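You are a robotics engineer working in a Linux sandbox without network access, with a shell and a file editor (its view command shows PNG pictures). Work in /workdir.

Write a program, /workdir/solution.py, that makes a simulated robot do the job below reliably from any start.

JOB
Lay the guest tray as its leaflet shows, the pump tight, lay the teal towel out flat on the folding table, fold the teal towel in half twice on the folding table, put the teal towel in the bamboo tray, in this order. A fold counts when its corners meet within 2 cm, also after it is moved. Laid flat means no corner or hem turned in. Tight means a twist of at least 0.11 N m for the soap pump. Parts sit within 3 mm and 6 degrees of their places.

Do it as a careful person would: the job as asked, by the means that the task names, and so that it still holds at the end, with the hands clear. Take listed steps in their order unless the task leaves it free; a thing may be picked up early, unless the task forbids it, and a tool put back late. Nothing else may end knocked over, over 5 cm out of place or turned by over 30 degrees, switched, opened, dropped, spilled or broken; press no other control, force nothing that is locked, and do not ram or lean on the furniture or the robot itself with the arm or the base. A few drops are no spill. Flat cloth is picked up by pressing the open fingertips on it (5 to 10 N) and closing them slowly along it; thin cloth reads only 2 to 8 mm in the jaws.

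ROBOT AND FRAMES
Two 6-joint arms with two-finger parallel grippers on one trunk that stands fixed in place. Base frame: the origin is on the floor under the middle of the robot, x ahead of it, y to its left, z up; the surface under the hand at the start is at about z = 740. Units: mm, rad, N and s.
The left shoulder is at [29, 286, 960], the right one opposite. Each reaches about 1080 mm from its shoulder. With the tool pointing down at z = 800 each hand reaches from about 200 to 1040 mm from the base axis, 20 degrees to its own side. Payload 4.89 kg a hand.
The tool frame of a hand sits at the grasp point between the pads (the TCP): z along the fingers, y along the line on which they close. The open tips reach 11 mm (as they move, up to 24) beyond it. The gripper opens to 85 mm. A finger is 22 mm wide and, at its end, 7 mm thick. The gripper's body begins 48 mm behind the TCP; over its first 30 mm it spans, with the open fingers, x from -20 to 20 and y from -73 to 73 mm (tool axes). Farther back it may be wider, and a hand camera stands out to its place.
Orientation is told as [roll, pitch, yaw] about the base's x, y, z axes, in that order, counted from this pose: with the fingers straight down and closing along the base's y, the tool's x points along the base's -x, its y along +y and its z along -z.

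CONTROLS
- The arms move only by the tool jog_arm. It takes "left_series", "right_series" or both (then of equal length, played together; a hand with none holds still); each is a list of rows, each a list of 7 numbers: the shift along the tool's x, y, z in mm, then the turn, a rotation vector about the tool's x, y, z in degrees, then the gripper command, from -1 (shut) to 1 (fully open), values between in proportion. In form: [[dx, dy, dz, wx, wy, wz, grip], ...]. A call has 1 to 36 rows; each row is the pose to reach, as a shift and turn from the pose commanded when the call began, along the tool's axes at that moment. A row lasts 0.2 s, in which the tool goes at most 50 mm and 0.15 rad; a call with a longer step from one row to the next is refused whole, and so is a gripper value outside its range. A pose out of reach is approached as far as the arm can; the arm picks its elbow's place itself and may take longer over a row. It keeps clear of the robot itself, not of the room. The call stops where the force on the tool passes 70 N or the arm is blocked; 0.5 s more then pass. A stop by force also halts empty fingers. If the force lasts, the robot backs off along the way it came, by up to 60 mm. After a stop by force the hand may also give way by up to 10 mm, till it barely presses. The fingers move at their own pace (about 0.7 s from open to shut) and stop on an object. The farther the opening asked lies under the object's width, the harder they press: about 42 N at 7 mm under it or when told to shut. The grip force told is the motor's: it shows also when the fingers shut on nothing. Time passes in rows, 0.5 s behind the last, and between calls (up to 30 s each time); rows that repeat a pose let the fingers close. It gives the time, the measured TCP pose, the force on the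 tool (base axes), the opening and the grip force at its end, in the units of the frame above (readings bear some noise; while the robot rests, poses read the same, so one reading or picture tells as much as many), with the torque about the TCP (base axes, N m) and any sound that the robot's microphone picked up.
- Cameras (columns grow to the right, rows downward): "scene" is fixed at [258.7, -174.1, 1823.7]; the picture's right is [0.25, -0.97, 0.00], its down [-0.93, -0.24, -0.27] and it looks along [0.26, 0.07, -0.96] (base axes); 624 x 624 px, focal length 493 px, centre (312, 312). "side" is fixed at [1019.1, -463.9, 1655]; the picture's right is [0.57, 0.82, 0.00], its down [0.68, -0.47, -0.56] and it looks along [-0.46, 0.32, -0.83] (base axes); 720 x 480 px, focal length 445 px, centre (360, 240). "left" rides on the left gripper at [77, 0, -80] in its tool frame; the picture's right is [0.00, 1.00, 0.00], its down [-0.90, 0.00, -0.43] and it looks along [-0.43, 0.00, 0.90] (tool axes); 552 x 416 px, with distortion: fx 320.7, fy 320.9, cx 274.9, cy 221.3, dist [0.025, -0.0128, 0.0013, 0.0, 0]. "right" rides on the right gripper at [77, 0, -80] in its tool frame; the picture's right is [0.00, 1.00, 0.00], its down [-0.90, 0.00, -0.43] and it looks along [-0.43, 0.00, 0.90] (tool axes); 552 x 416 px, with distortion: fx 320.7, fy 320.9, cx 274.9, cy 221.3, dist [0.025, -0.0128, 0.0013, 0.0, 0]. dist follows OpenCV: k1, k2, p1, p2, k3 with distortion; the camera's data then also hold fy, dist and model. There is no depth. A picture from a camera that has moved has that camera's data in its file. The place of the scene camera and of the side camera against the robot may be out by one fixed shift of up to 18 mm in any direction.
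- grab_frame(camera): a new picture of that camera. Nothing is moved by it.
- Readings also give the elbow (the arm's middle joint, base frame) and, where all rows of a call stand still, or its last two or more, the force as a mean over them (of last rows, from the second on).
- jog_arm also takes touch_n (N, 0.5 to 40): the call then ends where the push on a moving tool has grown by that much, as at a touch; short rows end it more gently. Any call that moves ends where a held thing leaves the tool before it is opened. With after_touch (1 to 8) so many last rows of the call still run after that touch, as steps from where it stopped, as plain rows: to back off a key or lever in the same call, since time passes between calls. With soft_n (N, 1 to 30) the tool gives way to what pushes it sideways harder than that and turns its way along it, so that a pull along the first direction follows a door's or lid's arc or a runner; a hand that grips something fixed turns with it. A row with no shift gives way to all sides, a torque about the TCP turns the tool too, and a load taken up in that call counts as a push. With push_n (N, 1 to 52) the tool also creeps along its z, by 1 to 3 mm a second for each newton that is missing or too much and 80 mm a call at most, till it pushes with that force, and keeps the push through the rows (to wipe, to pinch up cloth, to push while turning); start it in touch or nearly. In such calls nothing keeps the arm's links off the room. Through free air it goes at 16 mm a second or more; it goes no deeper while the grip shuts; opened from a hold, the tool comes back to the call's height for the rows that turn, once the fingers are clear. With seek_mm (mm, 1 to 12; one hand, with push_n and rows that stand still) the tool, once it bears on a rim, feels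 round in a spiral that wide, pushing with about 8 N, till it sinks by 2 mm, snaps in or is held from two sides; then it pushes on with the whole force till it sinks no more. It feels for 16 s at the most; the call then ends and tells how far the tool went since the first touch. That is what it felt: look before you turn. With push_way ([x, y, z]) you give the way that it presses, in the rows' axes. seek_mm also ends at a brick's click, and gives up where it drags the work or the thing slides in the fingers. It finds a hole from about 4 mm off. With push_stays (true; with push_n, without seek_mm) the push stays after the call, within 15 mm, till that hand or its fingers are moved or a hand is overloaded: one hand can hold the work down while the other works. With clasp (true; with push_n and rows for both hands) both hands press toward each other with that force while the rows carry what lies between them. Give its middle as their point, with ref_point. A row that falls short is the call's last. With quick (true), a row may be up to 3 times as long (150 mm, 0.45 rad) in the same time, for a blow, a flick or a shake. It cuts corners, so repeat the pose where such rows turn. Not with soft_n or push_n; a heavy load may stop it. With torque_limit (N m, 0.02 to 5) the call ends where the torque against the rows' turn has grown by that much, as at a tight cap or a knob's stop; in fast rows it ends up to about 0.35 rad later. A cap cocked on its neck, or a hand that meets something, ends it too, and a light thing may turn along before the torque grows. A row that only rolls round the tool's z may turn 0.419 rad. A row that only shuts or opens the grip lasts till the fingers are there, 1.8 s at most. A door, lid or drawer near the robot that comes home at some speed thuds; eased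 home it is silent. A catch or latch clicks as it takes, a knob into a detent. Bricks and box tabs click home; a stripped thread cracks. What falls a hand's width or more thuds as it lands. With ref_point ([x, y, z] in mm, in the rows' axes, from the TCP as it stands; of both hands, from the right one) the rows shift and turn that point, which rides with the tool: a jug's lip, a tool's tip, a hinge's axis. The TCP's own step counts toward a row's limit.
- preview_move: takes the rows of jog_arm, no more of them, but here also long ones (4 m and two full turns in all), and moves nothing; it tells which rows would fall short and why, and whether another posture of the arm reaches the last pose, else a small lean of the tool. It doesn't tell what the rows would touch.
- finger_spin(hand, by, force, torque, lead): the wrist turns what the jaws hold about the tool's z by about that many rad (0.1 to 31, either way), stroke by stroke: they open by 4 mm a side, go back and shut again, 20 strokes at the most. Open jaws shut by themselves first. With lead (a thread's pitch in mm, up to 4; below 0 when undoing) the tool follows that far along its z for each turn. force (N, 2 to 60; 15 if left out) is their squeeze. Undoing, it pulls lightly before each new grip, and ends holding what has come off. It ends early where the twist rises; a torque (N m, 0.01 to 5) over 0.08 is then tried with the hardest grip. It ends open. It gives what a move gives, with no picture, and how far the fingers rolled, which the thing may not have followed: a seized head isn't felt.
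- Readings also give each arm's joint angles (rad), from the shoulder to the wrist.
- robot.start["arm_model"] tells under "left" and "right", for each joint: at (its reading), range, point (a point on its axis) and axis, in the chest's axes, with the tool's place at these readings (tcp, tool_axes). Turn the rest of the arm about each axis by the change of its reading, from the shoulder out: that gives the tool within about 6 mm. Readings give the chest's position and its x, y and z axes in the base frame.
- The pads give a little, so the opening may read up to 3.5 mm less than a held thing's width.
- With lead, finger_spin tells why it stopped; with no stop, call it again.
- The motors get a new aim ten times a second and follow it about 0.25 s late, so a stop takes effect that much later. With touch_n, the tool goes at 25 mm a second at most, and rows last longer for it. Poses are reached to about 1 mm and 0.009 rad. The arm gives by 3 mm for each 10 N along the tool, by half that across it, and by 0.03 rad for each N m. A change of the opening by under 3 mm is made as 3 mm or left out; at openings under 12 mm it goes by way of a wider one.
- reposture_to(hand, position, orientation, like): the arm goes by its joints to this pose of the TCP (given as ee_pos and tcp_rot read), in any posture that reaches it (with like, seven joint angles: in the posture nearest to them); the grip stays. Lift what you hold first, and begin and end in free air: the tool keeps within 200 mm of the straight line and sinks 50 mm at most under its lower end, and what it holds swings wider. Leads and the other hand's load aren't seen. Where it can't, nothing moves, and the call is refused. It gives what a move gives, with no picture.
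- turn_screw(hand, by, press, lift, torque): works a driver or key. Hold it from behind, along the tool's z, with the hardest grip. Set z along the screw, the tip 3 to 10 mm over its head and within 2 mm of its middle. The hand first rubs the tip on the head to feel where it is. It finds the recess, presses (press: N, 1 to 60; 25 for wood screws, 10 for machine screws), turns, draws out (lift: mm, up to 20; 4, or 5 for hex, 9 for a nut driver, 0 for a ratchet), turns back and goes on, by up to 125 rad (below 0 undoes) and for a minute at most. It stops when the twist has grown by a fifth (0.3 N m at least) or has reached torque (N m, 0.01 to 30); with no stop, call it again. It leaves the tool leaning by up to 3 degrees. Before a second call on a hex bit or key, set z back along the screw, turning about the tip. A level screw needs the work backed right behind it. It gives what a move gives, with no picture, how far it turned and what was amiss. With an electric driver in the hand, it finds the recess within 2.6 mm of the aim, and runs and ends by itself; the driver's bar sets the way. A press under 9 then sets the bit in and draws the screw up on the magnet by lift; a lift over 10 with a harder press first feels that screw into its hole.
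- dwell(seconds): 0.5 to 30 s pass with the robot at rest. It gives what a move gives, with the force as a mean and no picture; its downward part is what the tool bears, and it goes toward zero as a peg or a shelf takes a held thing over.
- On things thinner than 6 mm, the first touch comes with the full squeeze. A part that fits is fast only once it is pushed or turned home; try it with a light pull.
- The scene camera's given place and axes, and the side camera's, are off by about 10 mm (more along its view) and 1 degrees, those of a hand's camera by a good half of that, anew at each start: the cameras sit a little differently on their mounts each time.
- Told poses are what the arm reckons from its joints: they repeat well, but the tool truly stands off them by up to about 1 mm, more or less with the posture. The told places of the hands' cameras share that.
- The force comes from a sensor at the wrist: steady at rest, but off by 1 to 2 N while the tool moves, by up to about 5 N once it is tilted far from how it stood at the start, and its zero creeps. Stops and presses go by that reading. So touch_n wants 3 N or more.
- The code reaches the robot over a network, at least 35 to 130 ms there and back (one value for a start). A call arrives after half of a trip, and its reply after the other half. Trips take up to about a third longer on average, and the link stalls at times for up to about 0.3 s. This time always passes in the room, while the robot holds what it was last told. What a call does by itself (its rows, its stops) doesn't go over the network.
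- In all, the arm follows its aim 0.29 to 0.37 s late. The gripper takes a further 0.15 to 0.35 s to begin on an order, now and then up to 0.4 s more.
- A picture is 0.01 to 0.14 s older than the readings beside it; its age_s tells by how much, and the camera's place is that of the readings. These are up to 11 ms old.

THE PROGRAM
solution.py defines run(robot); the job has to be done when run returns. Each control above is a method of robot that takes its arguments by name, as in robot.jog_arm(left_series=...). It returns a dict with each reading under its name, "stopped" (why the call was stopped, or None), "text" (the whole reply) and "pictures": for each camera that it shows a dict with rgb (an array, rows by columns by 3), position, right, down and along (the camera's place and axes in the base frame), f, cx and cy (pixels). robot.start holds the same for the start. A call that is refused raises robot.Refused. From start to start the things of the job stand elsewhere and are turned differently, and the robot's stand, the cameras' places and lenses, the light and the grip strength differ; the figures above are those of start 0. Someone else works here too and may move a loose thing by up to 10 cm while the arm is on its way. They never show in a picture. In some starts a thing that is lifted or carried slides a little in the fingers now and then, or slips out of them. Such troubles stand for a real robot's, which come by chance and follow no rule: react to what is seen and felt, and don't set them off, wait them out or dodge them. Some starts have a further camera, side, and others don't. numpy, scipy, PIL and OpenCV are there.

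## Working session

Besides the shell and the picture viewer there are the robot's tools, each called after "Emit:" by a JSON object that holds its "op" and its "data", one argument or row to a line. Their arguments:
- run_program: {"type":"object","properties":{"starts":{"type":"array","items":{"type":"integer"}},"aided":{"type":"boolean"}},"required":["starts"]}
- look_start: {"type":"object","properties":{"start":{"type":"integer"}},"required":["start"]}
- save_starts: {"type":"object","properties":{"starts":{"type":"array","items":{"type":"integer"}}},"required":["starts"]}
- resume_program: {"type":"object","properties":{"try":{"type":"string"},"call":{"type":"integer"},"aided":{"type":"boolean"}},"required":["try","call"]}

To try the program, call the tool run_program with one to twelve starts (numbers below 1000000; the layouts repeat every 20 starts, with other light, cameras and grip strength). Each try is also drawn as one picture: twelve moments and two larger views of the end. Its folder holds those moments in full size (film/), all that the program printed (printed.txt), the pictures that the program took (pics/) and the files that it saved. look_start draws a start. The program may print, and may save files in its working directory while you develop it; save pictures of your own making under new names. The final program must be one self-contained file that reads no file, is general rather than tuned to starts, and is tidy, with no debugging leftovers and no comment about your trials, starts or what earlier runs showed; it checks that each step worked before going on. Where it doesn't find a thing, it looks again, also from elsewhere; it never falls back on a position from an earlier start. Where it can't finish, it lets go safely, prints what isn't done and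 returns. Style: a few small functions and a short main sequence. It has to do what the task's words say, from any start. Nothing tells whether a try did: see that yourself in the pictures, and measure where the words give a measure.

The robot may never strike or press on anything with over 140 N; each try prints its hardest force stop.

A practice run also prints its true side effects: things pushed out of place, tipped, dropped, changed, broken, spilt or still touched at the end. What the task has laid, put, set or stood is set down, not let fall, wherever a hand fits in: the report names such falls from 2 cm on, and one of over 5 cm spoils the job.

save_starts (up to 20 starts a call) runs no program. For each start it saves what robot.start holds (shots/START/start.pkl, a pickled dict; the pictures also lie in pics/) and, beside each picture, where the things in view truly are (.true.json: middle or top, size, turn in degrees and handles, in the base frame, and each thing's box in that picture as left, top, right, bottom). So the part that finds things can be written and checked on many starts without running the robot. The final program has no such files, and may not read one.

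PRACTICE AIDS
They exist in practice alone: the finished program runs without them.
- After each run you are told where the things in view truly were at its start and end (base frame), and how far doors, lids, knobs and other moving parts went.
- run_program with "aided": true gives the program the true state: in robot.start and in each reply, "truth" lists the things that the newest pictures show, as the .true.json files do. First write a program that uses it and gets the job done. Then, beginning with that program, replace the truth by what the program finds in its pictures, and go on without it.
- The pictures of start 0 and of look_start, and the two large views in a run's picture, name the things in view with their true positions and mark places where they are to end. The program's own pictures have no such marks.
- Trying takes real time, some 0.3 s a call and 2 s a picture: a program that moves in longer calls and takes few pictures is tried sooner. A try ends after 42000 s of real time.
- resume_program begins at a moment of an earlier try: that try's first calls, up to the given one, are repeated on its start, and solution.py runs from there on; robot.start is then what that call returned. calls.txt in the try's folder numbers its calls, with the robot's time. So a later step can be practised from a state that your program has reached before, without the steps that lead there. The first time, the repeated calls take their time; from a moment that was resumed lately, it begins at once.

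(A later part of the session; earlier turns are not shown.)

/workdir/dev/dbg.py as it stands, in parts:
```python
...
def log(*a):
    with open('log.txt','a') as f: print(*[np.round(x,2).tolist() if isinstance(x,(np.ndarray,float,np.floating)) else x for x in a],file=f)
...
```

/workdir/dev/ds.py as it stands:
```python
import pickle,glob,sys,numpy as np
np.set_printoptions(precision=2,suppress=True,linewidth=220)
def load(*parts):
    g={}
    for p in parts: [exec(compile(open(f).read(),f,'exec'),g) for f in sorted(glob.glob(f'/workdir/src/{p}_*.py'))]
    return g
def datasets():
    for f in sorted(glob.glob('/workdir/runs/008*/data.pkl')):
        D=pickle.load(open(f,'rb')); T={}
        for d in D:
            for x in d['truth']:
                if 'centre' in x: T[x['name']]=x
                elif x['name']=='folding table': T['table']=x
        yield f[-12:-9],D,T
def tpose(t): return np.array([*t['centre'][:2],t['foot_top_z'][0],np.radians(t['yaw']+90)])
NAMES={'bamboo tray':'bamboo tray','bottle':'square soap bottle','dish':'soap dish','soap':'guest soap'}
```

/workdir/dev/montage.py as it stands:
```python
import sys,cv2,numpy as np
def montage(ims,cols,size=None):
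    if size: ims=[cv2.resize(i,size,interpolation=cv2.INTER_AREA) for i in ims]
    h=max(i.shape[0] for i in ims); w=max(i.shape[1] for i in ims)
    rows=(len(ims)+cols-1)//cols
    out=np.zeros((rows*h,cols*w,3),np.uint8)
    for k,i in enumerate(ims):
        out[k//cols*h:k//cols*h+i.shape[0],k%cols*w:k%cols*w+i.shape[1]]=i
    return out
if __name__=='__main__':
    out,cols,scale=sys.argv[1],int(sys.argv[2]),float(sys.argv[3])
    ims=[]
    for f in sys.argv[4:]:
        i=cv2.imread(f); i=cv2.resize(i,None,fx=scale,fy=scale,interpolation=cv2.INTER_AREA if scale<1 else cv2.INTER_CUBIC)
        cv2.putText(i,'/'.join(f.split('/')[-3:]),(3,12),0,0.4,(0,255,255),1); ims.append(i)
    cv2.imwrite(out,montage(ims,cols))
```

```bash
cd /workdir; for s in 0 1 2; do echo == $s; cut -c1-200 runs/013_start$s/log.txt; done
```

```text
== 0
   truth bamboo tray [556.0, -456.0, 750.0] yaw -10.0 tilt 0 [740.0, 760.0]
   truth square soap bottle [571.0, 256.0, 788.0] yaw -5.0 tilt 0 [744.0, 832.0]
   truth soap pump [556.0, 187.0, 801.0] yaw -5.0 tilt 0 [754.0, 848.0]
   truth soap dish [483.0, 228.0, 757.0] yaw -5.0 tilt 0 [744.0, 771.0]
   truth guest soap [406.0, 235.0, 755.0] yaw -5.0 tilt 0 [744.0, 766.0]
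  24.9 calibration right 1.0 [2.01, 1.29, 5.52, -7.16, 7.85, 4.95] 1
  44.5 calibration left 0.78 [-3.26, 4.7, -9.36, -1.63, -5.48, -4.52] 3
{'bamboo tray': array([ 5.55678391e+02, -4.55845646e+02,  7.40000000e+02, -1.87530894e-01]), 'bottle': array([571.78714776, 256.35225012, 744.        ,   1.4967601 ]), 'dish': array([ 4.83249979e+02, 
  55.9 tray [555.57, -454.09, 740.0, -0.19] 1.0
  63.5 locate bottle right [571.53, 256.22, 743.1, 1.47] 0.71
  93.6 inserted bottle [0.36, 0.1, -3.0]
 105.1 tray [555.45, -454.29, 740.0, -0.19] 0.92
 105.1 seated bottle [-0.14, -1.26, 2.06, 1.29] 0.51
 117.2 on bottle [-7.14, 0.28, 32.0] -179.33 0.34
 131.7 lying [460.87, 269.71, 769.47] [-0.09, -0.99, -0.05] 0.88
 144.7 close [461.08, 269.36, 762.36] [-0.08, -1.0, -0.04] 0.87
 156.1 tube 30 True [0.98, -0.08, 14.24]
 161.6 tube 20 True [0.86, 0.66, 13.61]
 166.8 tube 38 True [0.93, 0.28, 14.58]
 171.9 tube 12 True [0.5, 0.09, 18.36]
 172.8 trouble mount_pump the pump's tube could not be gripped
 192.9 on bottle [-7.23, 0.7, 32.0] 170.67 0.33
 207.9 lying [461.22, 269.75, 773.53] [-0.12, -0.99, 0.07] 0.79
 220.5 close [454.83, 190.38, 760.1] [0.09, 1.0, -0.02] 0.85
 227.2 tube 30 True [0.41, 0.44, 15.46]
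 232.5 tube 20 True [0.7, -0.5, 15.31]
 237.7 tube 38 True [0.21, -0.53, 15.48]
 242.8 tube 12 True [0.61, -0.34, 20.09]
 243.7 trouble mount_pump the pump's tube could not be gripped
 264.2 on bottle [-6.96, 0.49, 32.0] -169.33 0.34
 279.6 lying [460.95, 269.39, 766.64] [-0.06, -0.99, -0.15] 0.79
 292.1 close [461.42, 268.84, 761.37] [-0.08, -1.0, -0.04] 0.86
 302.1 tube 30 True [0.24, -0.56, 14.8]
 307.4 tube 20 True [0.56, -0.12, 14.51]
 312.6 tube 38 True [0.27, -0.29, 15.32]
 317.7 tube 12 True [0.83, -0.89, 19.2]
 318.6 trouble mount_pump the pump's tube could not be gripped
 323.5 FAILED the pump's tube could not be gripped
   truth bamboo tray [556.0, -456.0, 750.0] yaw -10.0 tilt 0 [740.0, 760.0]
   truth square soap bottle [676.0, -416.0, 789.0] yaw 260.0 tilt 0 [745.0, 833.0]
   truth soap pump [556.0, 186.0, 801.0] yaw -5.0 tilt 0 [754.0, 848.0]
   truth soap dish [484.0, 228.0, 757.0] yaw -5.0 tilt 0 [744.0, 771.0]
   truth guest soap [406.0, 234.0, 755.0] yaw -5.0 tilt 0 [744.0, 766.0]
== 1
   truth bamboo tray [641.0, -248.0, 750.0] yaw 0.0 tilt 0 [740.0, 760.0]
   truth square soap bottle [674.0, 443.0, 788.0] yaw 0.0 tilt 0 [744.0, 832.0]
   truth soap pump [465.0, 342.0, 769.0] yaw 133.0 tilt 111 [738.0, 799.0]
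   truth soap dish [589.0, 408.0, 757.0] yaw 0.0 tilt 0 [744.0, 771.0]
   truth guest soap [512.0, 407.0, 755.0] yaw 0.0 tilt 0 [744.0, 766.0]
  23.9 calibration right 1.0 [-7.79, 1.85, 6.6, -2.93, -1.67, 8.61] 1
  43.9 calibration left 0.78 [1.28, 4.53, -3.82, 5.19, -1.8, -8.12] 3
{'bamboo tray': array([ 6.39372118e+02, -2.50638031e+02,  7.40000000e+02, -1.32956720e-02]), 'bottle': array([674.81409252, 441.44462177, 744.        ,  -1.549952  ]), 'dish': array([ 5.89083541e+02, 
  56.2 tray [639.4, -250.02, 740.0, -0.01] 1.0
  66.5 locate bottle left [674.28, 442.24, 745.12, -1.58] 0.88
 114.4 locate bottle right [557.81, 195.27, 740.78, -1.59] 0.85
 145.9 inserted bottle [0.18, -0.03, 13.7]
 164.1 sought [-1.22, 4.67, -3.0] None
 176.0 tray [635.64, -245.31, 740.0, -0.03] 0.91
 176.0 seated bottle [2.37, 2.08, -2.52, -10.83] 0.46
 176.0 trouble lay_part the bottle does not sit in its place
 188.6 locate bottle right [749.35, -187.76, 746.21, -0.04] 0.79
 207.6 inserted bottle [0.22, 0.14, 1.5]
 219.0 tray [635.79, -245.35, 740.0, -0.03] 0.91
 219.0 seated bottle [1.01, 0.52, -1.63, -0.01] 0.41
 219.0 trouble lay_part the bottle does not sit in its place
 231.8 locate bottle right [747.94, -188.9, 745.82, -0.04] 0.81
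 253.3 inserted bottle [-0.04, -0.01, 1.0]
 264.9 tray [634.66, -245.4, 740.0, -0.03] 0.91
 264.9 seated bottle [1.96, 0.03, -0.86, -3.19] 0.44
 264.9 trouble lay_part the bottle does not sit in its place
 269.2 FAILED the bottle does not sit in its place
   truth bamboo tray [636.0, -244.0, 750.0] yaw -1.0 tilt 0 [740.0, 760.0]
   truth square soap bottle [749.0, -187.0, 789.0] yaw 268.0 tilt 0 [745.0, 833.0]
   truth soap pump [465.0, 342.0, 769.0] yaw 133.0 tilt 111 [738.0, 799.0]
   truth soap dish [589.0, 408.0, 757.0] yaw 0.0 tilt 0 [744.0, 771.0]
   truth guest soap [512.0, 407.0, 755.0] yaw 0.0 tilt 0 [744.0, 766.0]
== 2
   truth bamboo tray [547.0, -249.0, 750.0] yaw -5.0 tilt 0 [740.0, 760.0]
   truth square soap bottle [566.0, 396.0, 788.0] yaw 7.0 tilt 0 [744.0, 832.0]
   truth soap pump [565.0, 325.0, 801.0] yaw 7.0 tilt 0 [754.0, 848.0]
   truth soap dish [485.0, 351.0, 757.0] yaw 7.0 tilt 0 [744.0, 771.0]
   truth guest soap [409.0, 342.0, 755.0] yaw 7.0 tilt 0 [744.0, 766.0]
  23.1 calibration right 1.0 [-1.63, 2.1, -13.5, 2.36, 8.41, -4.78] 1
  42.3 calibration left 0.8 [-0.19, -1.59, -1.74, 4.77, 4.13, 10.89] 3
{'bamboo tray': array([ 5.47954169e+02, -2.49428578e+02,  7.40000000e+02, -8.67435801e-02]), 'bottle': array([5.65740864e+02, 3.94991330e+02, 7.44000000e+02, 1.21082173e-01]), 'dish': array([4.8476518
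  54.6 tray [547.8, -249.93, 740.0, -0.09] 1.0
  63.7 locate bottle left [565.31, 395.6, 744.37, 0.12] 0.9
  85.9 inserted bottle [-0.1, 0.3, 0.5]
 101.5 tray [547.81, -249.85, 740.0, -0.09] 0.92
 101.5 seated bottle [0.15, 0.21, 1.21, 5.38] 0.51
 101.5 trouble lay_part the bottle does not sit in its place
 114.1 locate bottle right [664.13, -199.5, 746.97, -0.09] 0.79
 138.9 inserted bottle [-0.01, 0.42, 2.0]
 150.5 tray [547.84, -249.79, 740.0, -0.09] 0.92
 150.5 seated bottle [0.01, 0.68, 1.15, 0.28] 0.43
 150.5 trouble lay_part the bottle does not sit in its place
 163.1 locate bottle right [664.57, -199.54, 745.33, -0.08] 0.8
 182.1 inserted bottle [0.25, -0.12, 0.4]
 193.9 tray [548.1, -249.71, 740.0, -0.09] 0.92
 193.9 seated bottle [0.29, 0.11, 1.35, 2.25] 0.46
 206.3 on bottle [-2.92, 1.03, 32.0] -155.01 0.31
 220.9 lying [439.86, 115.53, 740.86] [0.52, 0.57, 0.64] 0.21
 220.9 standing [572.6, 324.64, 754.0] 3.32 0.56
 234.2 close [573.65, 325.76, 754.0] 3.23 0.57
 250.9 drop 0 0 False [0.1, -0.51, 39.3]
 253.6 dropped [-0.3, 0.49, 0.1] [-0.3, -0.5, 1.8]
 273.3 on bottle [-0.02, -0.89, 32.0] -0.01 0.56
 287.0 stroke 180.02 [0.6, 0.1, -1.9] [0.05, 0.08, 0.02] [-0.2, -1.1, 2.7] False
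 300.3 stroke 360.1 [0.0, 0.3, -3.6] [0.27, -0.14, 0.01] [0.2, -0.9, 3.5] False
 314.9 stroke 498.42 [0.2, -0.4, -6.6] [0.12, -0.05, -0.02] [-0.7, -0.9, 1.6] True
 328.7 on bottle [-0.76, -2.43, 32.0] -135.01 0.57
 334.6 locate dish right [486.3, 350.91, 744.34, 0.13] 0.95
 358.7 inserted dish [-0.03, -0.1, 14.3]
 362.9 sought [-0.23, -0.9, 1.2] stopped in row 3 (right hand): it sank and bears again, or is held from two sides; the commanded pose is now the measured one
 374.7 tray [548.18, -250.44, 740.0, -0.09] 0.93
 374.7 seated dish [0.59, 0.76, 0.88, 0.25] 0.99
 381.0 locate soap right [409.52, 341.57, 745.02, 0.12] 1.0
 410.1 inserted soap [0.65, 0.25, 1.5]
 421.6 tray [548.14, -250.39, 740.0, -0.09] 0.93
 421.6 seated soap [-0.25, 0.86, 2.51, 0.45] 0.84
 421.6 DONE
   truth bamboo tray [547.0, -250.0, 750.0] yaw -5.0 tilt 0 [740.0, 760.0]
   truth square soap bottle [664.0, -201.0, 789.0] yaw -3.0 tilt 0 [745.0, 833.0]
   truth soap pump [670.0, -195.0, 820.0] yaw 219.0 tilt 0 [773.0, 867.0]
   truth soap dish [655.0, -302.0, 758.0] yaw -5.0 tilt 0 [745.0, 772.0]
   truth guest soap [655.0, -301.0, 778.0] yaw -5.0 tilt 0 [767.0, 789.0]
```

```bash
cd /workdir; for s in 3 5 9; do echo == $s; cut -c1-170 runs/013_start$s/log.txt | grep -v "^{"; done
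```

```text
== 3
   truth bamboo tray [552.0, -538.0, 750.0] yaw -13.0 tilt 0 [740.0, 760.0]
   truth square soap bottle [579.0, 249.0, 788.0] yaw 2.0 tilt 0 [744.0, 832.0]
   truth soap pump [561.0, 100.0, 751.0] yaw -16.0 tilt 90 [728.0, 775.0]
   truth soap dish [495.0, 212.0, 757.0] yaw 2.0 tilt 0 [744.0, 771.0]
   truth guest soap [418.0, 209.0, 755.0] yaw 2.0 tilt 0 [744.0, 766.0]
  21.8 calibration right 1.0 [-1.4, -2.43, 3.55, 14.38, -2.06, -3.59] 1
  40.2 calibration left 0.76 [0.3, -1.81, 6.63, -2.28, 0.6, -2.94] 3
  51.1 tray [553.17, -536.72, 740.0, -0.23] 1.0
  57.7 locate bottle right [579.82, 249.94, 744.37, 0.04] 0.75
  81.4 inserted bottle [-0.03, -0.06, -1.0]
  92.6 tray [553.48, -536.8, 740.0, -0.23] 0.91
  92.6 seated bottle [0.56, 0.32, 0.33, 3.13] 0.47
 104.4 on bottle [-7.27, -0.3, 32.0] -21.96 0.29
 118.6 lying [608.79, 94.14, 753.97] [-0.95, 0.29, 0.1] 0.91
 131.1 close [607.88, 94.53, 755.06] [-0.96, 0.28, -0.03] 1.01
 146.3 tube 30 False [-1.87, -2.54, 59.34]
 153.8 tube 20 False [-3.37, -2.07, 50.27]
 161.1 tube 38 False [1.52, -3.16, 50.16]
 168.1 tube 12 False [-6.96, -0.95, 60.16]
 168.9 trouble mount_pump the pump's tube could not be gripped
 191.4 on bottle [-7.34, -0.0, 32.0] -26.96 0.31
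 206.9 lying [607.64, 94.64, 754.57] [-0.96, 0.27, 0.01] 1.0
 219.1 close [607.51, 94.64, 756.02] [-0.96, 0.28, -0.01] 1.01
 234.0 tube 30 False [-1.19, -3.17, 58.59]
 240.6 tube 20 False [-5.6, -1.79, 68.95]
 247.2 tube 38 False [5.39, -4.39, 69.5]
 254.6 tube 12 False [-6.39, -1.87, 49.45]
 255.4 trouble mount_pump the pump's tube could not be gripped
 278.0 on bottle [-6.77, -0.24, 32.0] 38.04 0.3
 293.9 lying [607.44, 94.73, 755.66] [-0.96, 0.27, -0.02] 1.0
 306.1 close [607.31, 94.69, 756.46] [-0.96, 0.28, -0.03] 1.02
 320.8 tube 30 False [-0.89, -2.57, 54.46]
 327.3 tube 20 False [-4.79, -1.61, 69.95]
 334.2 tube 38 False [4.1, -4.48, 59.71]
 340.7 tube 12 False [-7.78, 0.0, 69.81]
 341.7 trouble mount_pump the pump's tube could not be gripped
 346.1 FAILED the pump's tube could not be gripped
   truth bamboo tray [552.0, -538.0, 750.0] yaw -13.0 tilt 0 [740.0, 760.0]
   truth square soap bottle [674.0, -504.0, 789.0] yaw -13.0 tilt 0 [745.0, 833.0]
   truth soap pump [561.0, 100.0, 751.0] yaw -16.0 tilt 90 [728.0, 775.0]
   truth soap dish [495.0, 212.0, 757.0] yaw 2.0 tilt 0 [744.0, 771.0]
   truth guest soap [418.0, 209.0, 755.0] yaw 2.0 tilt 0 [744.0, 766.0]
== 5
   truth bamboo tray [512.0, -409.0, 750.0] yaw 18.0 tilt 0 [740.0, 760.0]
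   truth square soap bottle [516.0, 247.0, 788.0] yaw 1.0 tilt 0 [744.0, 832.0]
   truth soap pump [440.0, 295.0, 752.0] yaw -75.0 tilt 90 [728.0, 775.0]
   truth soap dish [432.0, 211.0, 757.0] yaw 1.0 tilt 0 [744.0, 771.0]
   truth guest soap [355.0, 209.0, 755.0] yaw 1.0 tilt 0 [744.0, 766.0]
  22.0 calibration right 1.0 [1.5, 4.75, -2.1, -6.94, -8.6, 6.53] 1
  40.4 calibration left 0.73 [0.16, 0.14, 1.58, -2.81, -6.13, 1.87] 3
  51.7 tray [512.3, -408.18, 740.0, 0.31] 1.0
  58.7 locate bottle right [516.58, 247.82, 745.28, 0.01] 0.92
  82.8 inserted bottle [0.55, 0.44, 14.7]
  85.5 sought [0.85, 0.84, 0.8] stopped in row 3 (right hand): it sank and bears again, or is held from two sides; the commanded pose is now the measured one
  97.0 tray [512.82, -407.9, 740.0, 0.3] 0.92
  97.0 seated bottle [-0.81, -1.47, 4.97, -5.72] 0.45
  97.0 trouble lay_part the bottle does not sit in its place
 109.2 locate bottle right [601.31, -316.56, 746.34, 0.28] 0.77
 134.5 inserted bottle [0.67, 0.61, 1.9]
 146.0 tray [513.47, -407.45, 740.0, 0.3] 0.92
 146.0 seated bottle [-0.38, -1.13, 3.88, 0.54] 0.48
 158.9 on bottle [-6.5, 0.77, 32.0] 27.68 0.37
 173.2 lying [455.93, 258.16, 764.43] [-0.14, 0.91, -0.39] 0.89
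 185.5 close [369.16, 245.6, 775.1] [-0.03, -0.9, -0.43] 0.16
 185.5 standing [428.07, 284.85, 754.0] 4.97 0.32
 198.4 lying [449.21, 303.54, 744.83] [0.09, -0.87, 0.48] 0.9
 210.7 close [369.83, 243.3, 776.52] [-0.05, -0.84, -0.54] 0.18
 210.7 standing [431.38, 258.42, 754.0] 4.97 0.33
 223.4 lying [751.81, 26.4, 752.28] [0.19, -0.95, -0.23] 0.56
 235.7 close [759.37, -17.3, 744.32] [0.14, -0.99, 0.09] 0.76
 244.1 tube 30 True [0.65, -0.21, 41.8]
 248.4 tube 20 True [-0.29, -0.67, 36.4]
 252.7 tube 38 True [0.36, -0.92, 34.9]
 258.3 tube 12 True [-0.1, 0.04, 29.4]
 260.0 trouble mount_pump the pump's tube could not be gripped
 280.0 on bottle [-6.23, 0.56, 32.0] 37.68 0.37
 291.3 lying [765.51, -15.04, 761.13] [0.17, -0.96, -0.22] 0.74
 310.3 close [773.46, -60.35, 755.24] [-0.03, 0.82, -0.56] 0.78
 315.2 tube 30 True [-0.9, -0.3, 41.8]
 319.4 tube 20 True [0.15, -0.15, 37.8]
 323.6 tube 38 True [0.4, -0.1, 37.8]
 328.1 tube 12 True [-0.05, 0.35, 30.5]
 328.9 trouble mount_pump the pump's tube could not be gripped
 349.3 on bottle [-6.6, 0.69, 32.0] 37.68 0.38
 360.8 lying [773.62, -11.57, 756.12] [0.14, -0.98, -0.13] 0.75
 379.6 close [779.66, -58.49, 757.87] [-0.02, 0.84, -0.54] 0.78
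 384.6 tube 30 True [-0.33, -0.89, 41.8]
 388.9 tube 20 True [-0.47, -0.86, 35.6]
 393.3 tube 38 True [-0.13, -0.43, 32.8]
 397.9 tube 12 True [0.23, -0.12, 26.48]
 398.8 trouble mount_pump the pump's tube could not be gripped
 403.2 FAILED the pump's tube could not be gripped
   truth bamboo tray [513.0, -409.0, 750.0] yaw 18.0 tilt 0 [740.0, 760.0]
   truth square soap bottle [601.0, -317.0, 789.0] yaw 18.0 tilt 0 [745.0, 833.0]
   truth soap pump [440.0, 295.0, 751.0] yaw -75.0 tilt 90 [728.0, 775.0]
   truth soap dish [432.0, 211.0, 757.0] yaw 1.0 tilt 0 [744.0, 771.0]
   truth guest soap [355.0, 209.0, 755.0] yaw 1.0 tilt 0 [744.0, 766.0]
== 9
   truth bamboo tray [488.0, -331.0, 750.0] yaw 11.0 tilt 0 [740.0, 760.0]
   truth square soap bottle [525.0, 402.0, 788.0] yaw -3.0 tilt 0 [744.0, 832.0]
   truth soap pump [496.0, 294.0, 771.0] yaw -36.0 tilt 118 [731.0, 812.0]
   truth soap dish [439.0, 372.0, 757.0] yaw -3.0 tilt 0 [744.0, 771.0]
   truth guest soap [362.0, 375.0, 755.0] yaw -3.0 tilt 0 [744.0, 766.0]
  22.1 calibration right 1.0 [0.18, 3.88, 4.01, -2.97, -9.91, -1.76] 1
  41.1 calibration left 0.77 [0.58, -1.45, 5.71, -5.78, -4.1, -12.49] 3
  52.6 tray [488.05, -331.31, 740.0, 0.18] 0.99
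  61.7 locate bottle left [525.75, 402.33, 744.67, -0.04] 0.86
  90.8 inserted bottle [0.16, 0.16, 1.1]
 105.5 tray [488.05, -331.33, 740.0, 0.19] 0.9
 105.5 seated bottle [-0.15, -0.28, 2.12, 1.04] 0.41
 105.5 trouble lay_part the bottle does not sit in its place
 118.1 locate bottle right [585.76, -251.71, 748.24, 0.18] 0.75
 135.1 inserted bottle [0.14, -0.31, 2.5]
 146.8 tray [487.82, -331.51, 740.0, 0.19] 0.9
 146.8 seated bottle [0.3, -0.83, 2.06, 2.58] 0.42
 146.8 trouble lay_part the bottle does not sit in its place
 159.4 locate bottle right [585.66, -252.61, 748.5, 0.19] 0.72
 179.9 inserted bottle [0.46, 0.07, 3.7]
 191.7 tray [487.71, -331.49, 740.0, 0.19] 0.9
 191.7 seated bottle [-0.99, -1.32, 4.12, 0.34] 0.37
 191.7 trouble lay_part the bottle does not sit in its place
 195.9 FAILED the bottle does not sit in its place
   truth bamboo tray [488.0, -331.0, 750.0] yaw 11.0 tilt 0 [740.0, 760.0]
   truth square soap bottle [586.0, -252.0, 789.0] yaw 10.0 tilt 0 [745.0, 833.0]
   truth soap pump [496.0, 294.0, 771.0] yaw -37.0 tilt 118 [731.0, 812.0]
   truth soap dish [439.0, 372.0, 757.0] yaw -3.0 tilt 0 [744.0, 771.0]
   truth guest soap [362.0, 375.0, 755.0] yaw -3.0 tilt 0 [744.0, 766.0]
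```

```bash
cd /workdir; ls runs/013_start5/pics | tr '\n' ' ' | head -c 1500; echo; grep -h -E "turned |regrip|truth soap pump| in " runs/011*/log.txt | cut -c1-210 | head -60; ls -d runs/011*
```

```text
000_left.json 000_left.png 000_right.json 000_right.png 000_scene.json 000_scene.png 000_side.json 000_side.png 001_scene.json 001_scene.png 003_left.json 003_left.png 004_right.json 004_right.png 006_left.json 006_left.png 007_right.json 007_right.png 011_right.json 011_right.png 014_right.json 014_right.png 016_right.json 016_right.png 019_right.json 019_right.png 021_right.json 021_right.png 025_left.json 025_left.png 028_left.json 028_left.png 030_left.json 030_left.png 033_left.json 033_left.png 035_left.json 035_left.png 039_right.json 039_right.png 042_right.json 042_right.png 044_right.json 044_right.png 047_right.json 047_right.png 073_right.json 073_right.png 075_right.json 075_right.png 084_right.json 084_right.png 086_right.json 086_right.png 112_right.json 112_right.png 115_right.json 115_right.png 117_right.json 117_right.png 120_right.json 120_right.png 122_right.json 122_right.png 126_left.json 126_left.png 128_left.json 128_left.png 131_left.json 131_left.png 133_left.json 133_left.png 135_left.json 135_left.png 138_left.json 138_left.png 140_left.json 140_left.png 142_left.json 142_left.png 145_left.json 145_left.png 147_left.json 147_left.png 149_left.json 149_left.png 152_left.json 152_left.png 154_left.json 154_left.png 156_left.json 156_left.png 159_left.json 159_left.png 161_left.json 161_left.png 163_left.json 163_left.png 166_left.json 166_left.png 187_right.json 187_right.png 189_right.json 189_right.png 192_right.json 192_right.png 194_right.json 19
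  truth soap pump {'centre': [556.0, 187.0, 801.0], 'yaw': -95.0, 'tilt': 0, 'foot_top_z': [754.0, 848.0]}
down right t 45.9 [675.2, -415.5, 823.5] [0.0, 0.003, 1.396] F [0.1, -0.2, 1.4] T [0.01, -0.02, 0.02] w 43.9 41.4 stopped in row 1 (right hand): the force on the tool changed by as much as was asked; the  
down right t 64.3 [674.4, -415.2, 822.8] [-0.005, 0.002, 1.394] F [1.8, -1.3, 1.0] T [0.1, -0.07, -0.02] w 43.9 42.1 stopped in row 1 (right hand): the force on the tool changed by as much as was asked; the  
up right t 78.3 [564.5, 186.0, 940.7] [-0.002, -0.005, -0.087] F [0.2, -0.1, 0.6] T [0.0, 0.01, -0.01] w 18.9 0.1 stopped in row 3 (right hand): the held thing left the tool; the commanded pose is now the 
in right t 89.9 [675.5, -414.7, 856.9] [0.009, 0.0, -0.171] F [-0.6, -0.2, 1.7] T [0.05, -0.04, 0.02] w 0.0 31.7 stopped in row 2 (right hand): the force on the tool changed by as much as was asked; the  
  truth soap pump {'centre': [558.0, 188.0, 801.0], 'yaw': -97.0, 'tilt': 0, 'foot_top_z': [754.0, 848.0]}
turned right t 92.8 [675.2, -415.5, 856.6] [0.0, 0.005, -2.529] F [0.7, -1.0, 5.4] T [0.04, 0.03, 0.03] w 0.0 31.8  
  truth soap pump {'centre': [558.0, 188.0, 801.0], 'yaw': -97.0, 'tilt': 0, 'foot_top_z': [754.0, 848.0]}
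regrip right t 104.3 [675.1, -415.5, 856.8] [0.0, -0.004, -0.122] F [-0.7, -0.1, 1.6] T [0.08, -0.02, 0.02] w 0.0 31.7  
turned right t 105.4 [674.9, -415.7, 856.8] [-0.002, -0.004, -0.396] F [0.1, -0.2, 1.2] T [0.03, -0.01, 0.03] w 0.0 33.6 stopped in row 3 (right hand): the held thing left the tool; the commanded pose is now th
stopped in row 3 (right hand): the held thing left the tool; the commanded pose is now the measured one ['stopped in row 3 (right hand): the held thing left the tool; the commanded pose is now the measured one'
  truth soap pump {'centre': [558.0, 188.0, 801.0], 'yaw': -97.0, 'tilt': 0, 'foot_top_z': [754.0, 848.0]}
up right t 126.9 [482.6, 228.8, 888.2] [0.003, 0.0, 1.487] F [0.3, 0.2, 0.9] T [-0.05, 0.06, 0.0] w 34.7 1.7 stopped in row 3 (right hand): the held thing left the tool; the commanded pose is now the 
  truth soap pump {'centre': [558.0, 188.0, 801.0], 'yaw': -97.0, 'tilt': 0, 'foot_top_z': [754.0, 848.0]}
  truth soap pump {'centre': [519.0, 142.0, 801.0], 'yaw': -96.0, 'tilt': 0, 'foot_top_z': [754.0, 848.0]}
down right t 47.2 [586.5, -317.1, 817.0] [-0.006, 0.004, 1.903] F [-0.2, 0.0, 0.0] T [0.0, -0.05, 0.02] w 43.9 19.7 stopped in row 1 (right hand): the force on the tool changed by as much as was asked; the  
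in right t 72.4 [586.5, -317.4, 853.4] [-0.002, 0.0, 0.337] F [-0.4, 0.2, -0.8] T [-0.06, -0.06, 0.01] w 30.1 20.0 stopped in row 2 (right hand): the force on the tool changed by as much as was asked; the  
  truth soap pump {'centre': [578.0, -320.0, 824.0], 'yaw': -71.0, 'tilt': 0, 'foot_top_z': [777.0, 871.0]}
turned right t 75.0 [587.0, -316.7, 852.2] [0.002, 0.0, -2.023] F [-0.7, -0.3, 2.6] T [-0.01, -0.04, 0.04] w 30.1 19.3  
  truth soap pump {'centre': [590.0, -309.0, 823.0], 'yaw': 154.0, 'tilt': 0, 'foot_top_z': [776.0, 870.0]}
regrip right t 89.0 [586.5, -317.0, 852.6] [-0.002, -0.004, 1.119] F [0.0, 0.1, 0.1] T [-0.05, -0.04, 0.01] w 30.1 20.0  
turned right t 91.5 [586.6, -317.3, 851.3] [0.002, -0.002, -1.237] F [-0.6, 0.3, 3.8] T [-0.07, 0.09, 0.03] w 30.1 20.0  
  truth soap pump {'centre': [589.0, -325.0, 822.0], 'yaw': 19.0, 'tilt': 0, 'foot_top_z': [775.0, 869.0]}
regrip right t 108.6 [586.9, -316.6, 851.2] [-0.002, 0.002, 1.909] F [-0.5, 0.1, -0.5] T [-0.04, -0.05, -0.01] w 30.1 20.2  
turned right t 111.1 [587.1, -317.6, 850.1] [-0.003, -0.002, -0.452] F [0.0, -0.7, 4.1] T [-0.07, -0.28, 0.03] w 30.1 19.5  
  truth soap pump {'centre': [579.0, -314.0, 821.0], 'yaw': -117.0, 'tilt': 0, 'foot_top_z': [774.0, 868.0]}
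regrip right t 127.9 [587.1, -317.0, 849.9] [0.0, 0.0, 2.673] F [-0.3, -0.9, -0.5] T [-0.01, 0.02, 0.01] w 30.1 19.9  
turned right t 130.5 [586.5, -317.6, 848.7] [0.0, -0.002, 0.314] F [-1.8, 0.3, 4.0] T [-0.12, 0.07, 0.03] w 30.1 20.0  
  truth soap pump {'centre': [595.0, -314.0, 820.0], 'yaw': 109.0, 'tilt': 0, 'foot_top_z': [773.0, 867.0]}
regrip right t 138.6 [586.7, -317.2, 849.0] [0.0, -0.002, 0.332] F [0.0, 0.0, 0.2] T [-0.04, -0.01, 0.0] w 30.1 19.2  
turned right t 141.1 [586.8, -317.3, 848.0] [0.0, 0.0, -2.023] F [-1.9, -0.2, 4.6] T [-0.01, -0.11, 0.03] w 30.1 19.8  
  truth soap pump {'centre': [583.0, -325.0, 819.0], 'yaw': -26.0, 'tilt': 0, 'foot_top_z': [772.0, 866.0]}
regrip right t 158.3 [586.0, -317.5, 848.7] [0.002, -0.002, 1.117] F [0.5, -0.8, 0.2] T [0.07, 0.02, 0.0] w 30.1 19.7  
turned right t 160.0 [585.7, -317.5, 847.4] [-0.003, 0.0, 0.061] F [-0.9, 0.3, 0.4] T [-0.03, -0.08, -0.19] w 29.5 19.5 stopped in row 5 (right hand): the torque grew by the amount asked; the commanded pose is 
stopped in row 5 (right hand): the torque grew by the amount asked; the commanded pose is now the measured one ['stopped in row 5 (right hand): the torque grew by the amount asked; the commanded pose is now the
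  truth soap pump {'centre': [578.0, -321.0, 818.0], 'yaw': -68.0, 'tilt': 0, 'foot_top_z': [771.0, 865.0]}
down right t 191.4 [620.2, -413.9, 790.2] [0.002, 0.005, 1.906] F [0.1, -0.6, -1.7] T [0.07, 0.01, -0.02] w 54.0 19.4 stopped in row 1 (right hand): the force on the tool changed by as much as was asked; the  
seek right t 194.6 [620.4, -414.3, 780.7] [0.0, -0.028, 1.899] F [-0.7, 0.2, 1.3] T [-0.04, -0.08, -0.01] w 54.0 20.1 stopped in row 3 (right hand): it sank and bears again, or is held from two sides; the com 
down right t 195.6 [620.4, -414.3, 780.7] [0.0, -0.028, 1.899] F [-0.8, 0.9, 1.4] T [-0.1, -0.09, 0.01] w 54.0 20.2 stopped in row 1 (right hand): the force on the tool changed by as much as was asked; the  
down right t 226.6 [619.9, -413.4, 794.8] [0.0, 0.002, 1.906] F [-1.2, 0.7, 3.3] T [-0.05, -0.08, 0.02] w 38.0 19.7 stopped in row 1 (right hand): the force on the tool changed by as much as was asked; the  
  truth soap pump {'centre': [579.0, -321.0, 818.0], 'yaw': -68.0, 'tilt': 0, 'foot_top_z': [771.0, 865.0]}
  truth soap pump {'centre': [463.0, 303.0, 801.0], 'yaw': -90.0, 'tilt': 0, 'foot_top_z': [754.0, 848.0]}
down right t 40.7 [534.9, -183.2, 817.0] [0.002, 0.0, 1.976] F [-0.1, 0.3, 1.1] T [0.01, 0.07, 0.0] w 44.0 30.7 stopped in row 1 (right hand): the force on the tool changed by as much as was asked; the  
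in right t 66.8 [535.7, -182.6, 853.2] [0.002, 0.0, 0.407] F [0.0, 0.4, 1.3] T [-0.02, 0.06, 0.0] w 30.0 30.8 stopped in row 2 (right hand): the force on the tool changed by as much as was asked; the  
  truth soap pump {'centre': [528.0, -186.0, 824.0], 'yaw': -67.0, 'tilt': 0, 'foot_top_z': [777.0, 871.0]}
turned right t 69.4 [535.7, -183.0, 852.1] [-0.002, -0.004, -1.953] F [-2.7, -0.4, 4.5] T [-0.14, 0.11, 0.03] w 30.0 31.3  
  truth soap pump {'centre': [539.0, -174.0, 823.0], 'yaw': 158.0, 'tilt': 0, 'foot_top_z': [776.0, 870.0]}
regrip right t 87.4 [535.0, -182.3, 852.5] [-0.003, 0.002, 1.187] F [0.6, 0.2, 0.0] T [-0.05, 0.01, -0.01] w 30.0 30.9  
turned right t 89.9 [535.5, -182.2, 851.1] [0.002, -0.004, -1.171] F [-0.8, -0.4, 4.8] T [-0.02, 0.04, 0.02] w 30.0 31.0  
  truth soap pump {'centre': [540.0, -190.0, 822.0], 'yaw': 23.0, 'tilt': 0, 'foot_top_z': [775.0, 869.0]}
regrip right t 106.5 [535.6, -182.4, 851.3] [-0.007, -0.002, 1.976] F [0.1, 0.1, 0.0] T [-0.05, -0.01, 0.0] w 30.0 31.2  
turned right t 109.0 [535.6, -183.0, 850.5] [0.0, -0.002, -0.387] F [-0.2, -0.2, 2.7] T [-0.27, 0.05, 0.03] w 30.0 30.7  
  truth soap pump {'centre': [528.0, -179.0, 821.0], 'yaw': -112.0, 'tilt': 0, 'foot_top_z': [774.0, 868.0]}
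regrip right t 125.6 [535.4, -182.2, 850.4] [-0.005, 0.003, 2.761] F [0.1, 0.4, -0.2] T [-0.07, 0.03, -0.01] w 30.0 31.1  
turned right t 128.1 [535.5, -182.6, 849.5] [-0.005, -0.003, 0.405] F [-1.1, -0.9, 4.5] T [-0.14, 0.01, 0.02] w 30.0 30.9  
  truth soap pump {'centre': [544.0, -179.0, 820.0], 'yaw': 113.0, 'tilt': 0, 'foot_top_z': [773.0, 867.0]}
regrip right t 136.0 [535.3, -182.6, 849.9] [0.003, -0.002, 0.405] F [0.2, 0.8, 0.1] T [-0.09, 0.03, 0.01] w 30.0 31.0  
turned right t 138.5 [535.6, -182.2, 848.7] [0.001, 0.0, -1.951] F [-1.5, 0.8, 4.3] T [-0.11, 0.05, 0.01] w 30.0 30.3  
  truth soap pump {'centre': [533.0, -190.0, 819.0], 'yaw': -22.0, 'tilt': 0, 'foot_top_z': [772.0, 866.0]}
regrip right t 155.5 [535.6, -182.2, 848.7] [-0.004, 0.0, 1.181] F [0.0, 0.3, 0.2] T [-0.02, 0.07, 0.0] w 30.0 30.8  
runs/011_start0
runs/011_start11
runs/011_start6
runs/011_start8
```

```bash
cd /workdir; R=runs/013_start5/pics; python3 dev/montage.py view/m.png 3 0.8 $R/126_left.png $R/128_left.png $R/131_left.png $R/133_left.png $R/135_left.png $R/138_left.png $R/161_left.png $R/163_left.png $R/166_left.png; cat $R/126_left.json; ls runs/013_start0/pics | grep left.png | tr '\n' ' '
```

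```text
{"position": [364.8, 211.5, 1093.8], "right": [0.0008, 1.0, 0.0], "down": [0.9033, -0.0007, 0.4289], "along": [0.4289, -0.0004, -0.9033], "f": 320.7, "cx": 274.9, "cy": 221.3, "fy": 320.9, "dist": [0.025, -0.0128, 0.0013, 0.0, 0], "model": "radial", "age_s": 0.026}000_left.png 003_left.png 007_left.png 026_left.png 028_left.png 031_left.png 033_left.png 036_left.png 085_left.png 087_left.png 090_left.png 092_left.png 095_left.png 097_left.png 128_left.png 130_left.png 133_left.png 135_left.png 137_left.png 140_left.png 169_left.png 172_left.png 174_left.png 176_left.png 178_left.png 181_left.png 
```

View /workdir/view/m.png

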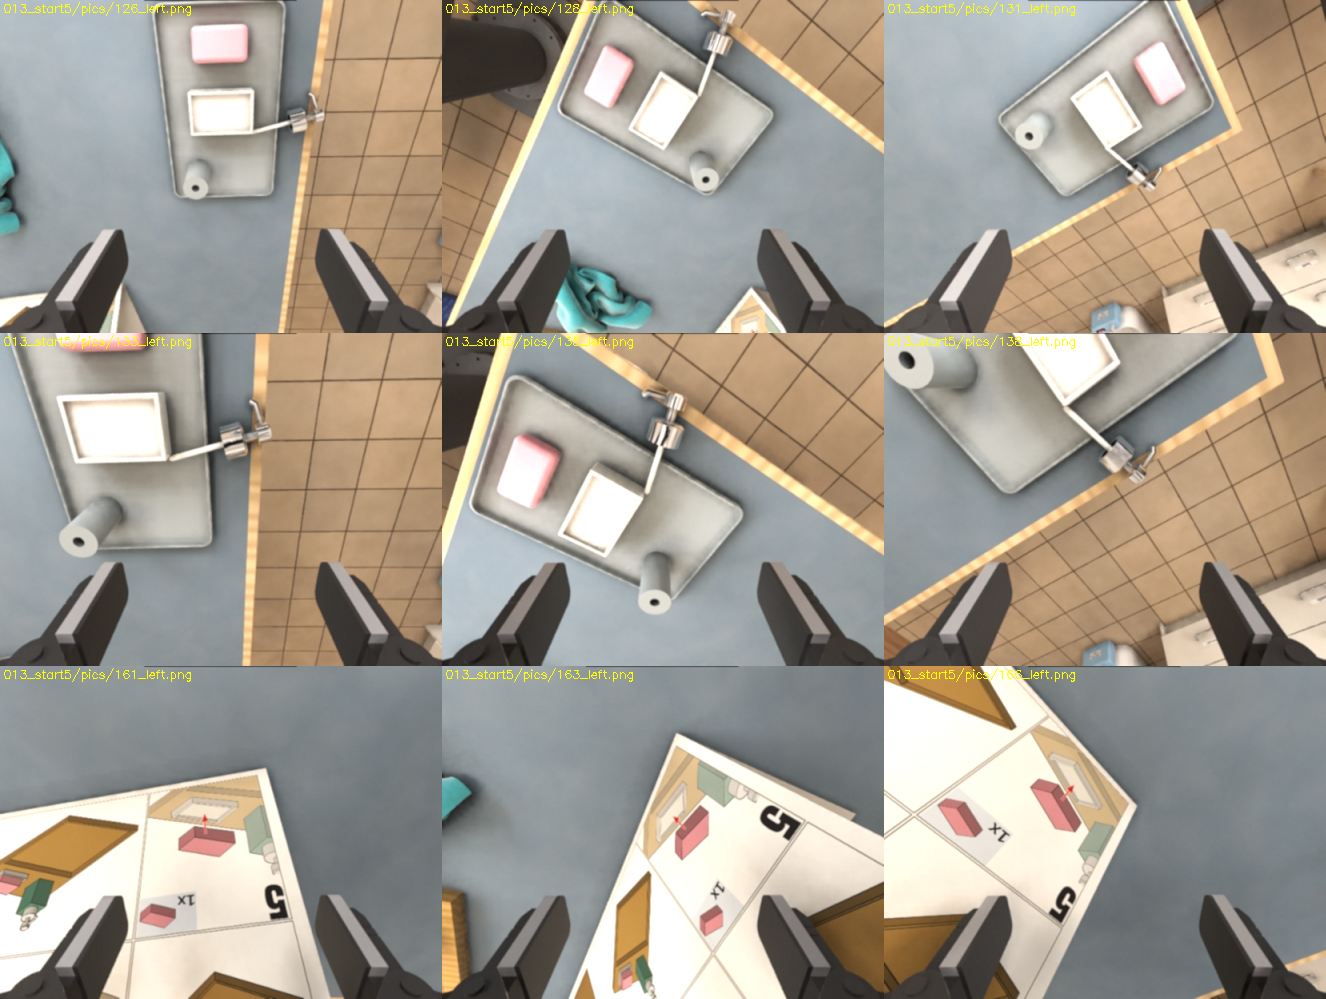

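```bash
cd /workdir; cat >> dev/ds.py <<'E'
import json,re,cv2
def run_views(g,run,hand):
    "all pictures of a hand in a run as (call, View), with the logged mount"
    m=np.zeros(6)
    try:
        x=re.findall(r'calibration %s \S+ (\[.*?\])'%hand,open(f'/workdir/runs/{run}/log.txt').read())
        if x: m=np.array(eval(x[-1]))/[1,1,1,1000,1000,1000]
    except FileNotFoundError: pass
    out={}
    for f in sorted(glob.glob(f'/workdir/runs/{run}/pics/*_{hand}.png')):
        out[int(f.split('/')[-1].split('_')[0])]=(f,m)
    return out
def mkview(g,fm,**k):
    f,m=fm; p=json.load(open(f[:-4]+'.json')); p['rgb']=cv2.imread(f)[...,::-1]; return g['View'](p,m,**k)
E
cat dev/t_pv.py; for s in 0 3 5; do ls runs/013_start$s/pics | grep left.png | cut -c1-3| tr '\n' ' '; echo; done
```

```text
from ds import *
from montage import montage
globals().update(load('a','b','c'))
def calibrated(D,T):
    m=np.zeros(6); V=[View(d['pic'],m) for d in D if d['hand']=='left' and d['tag']!='far']
    sh=[BOTTLE,DISH,SOAP]; P,q=calibrate(V[:5],[(s,detect(V[0],s,744)) for s in sh]); return V,dict(zip(sh,P))
if __name__=='__main__':
    ims=[]
    for n,D,T in datasets():
        V,P=calibrated(D,T); c=np.array(T['soap pump']['centre'])
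        for v in (V[0],V[5],V[6],V[7]):
            q=v.project(c); k=230/(150*v.scale(c)); M=np.array([[k,0,115-k*q[0]],[0,k,115-k*q[1]]])
            im=cv2.warpAffine(v.rgb,M,(230,230),flags=cv2.INTER_CUBIC)[...,::-1].clip(0,255).astype(np.uint8).copy(); cv2.putText(im,n,(2,12),0,.4,(0,255,255)); ims.append(im)
    cv2.imwrite('../view/m.png',montage(ims,8))
000 003 007 026 028 031 033 036 085 087 090 092 095 097 128 130 133 135 137 140 169 172 174 176 178 181 
000 003 006 025 028 030 033 035 082 085 087 090 092 095 128 131 133 135 138 140 172 174 176 178 181 183 
000 003 006 025 028 030 033 035 126 128 131 133 135 138 140 142 145 147 149 152 154 156 159 161 163 166 202 204 206 242 244 246 
```

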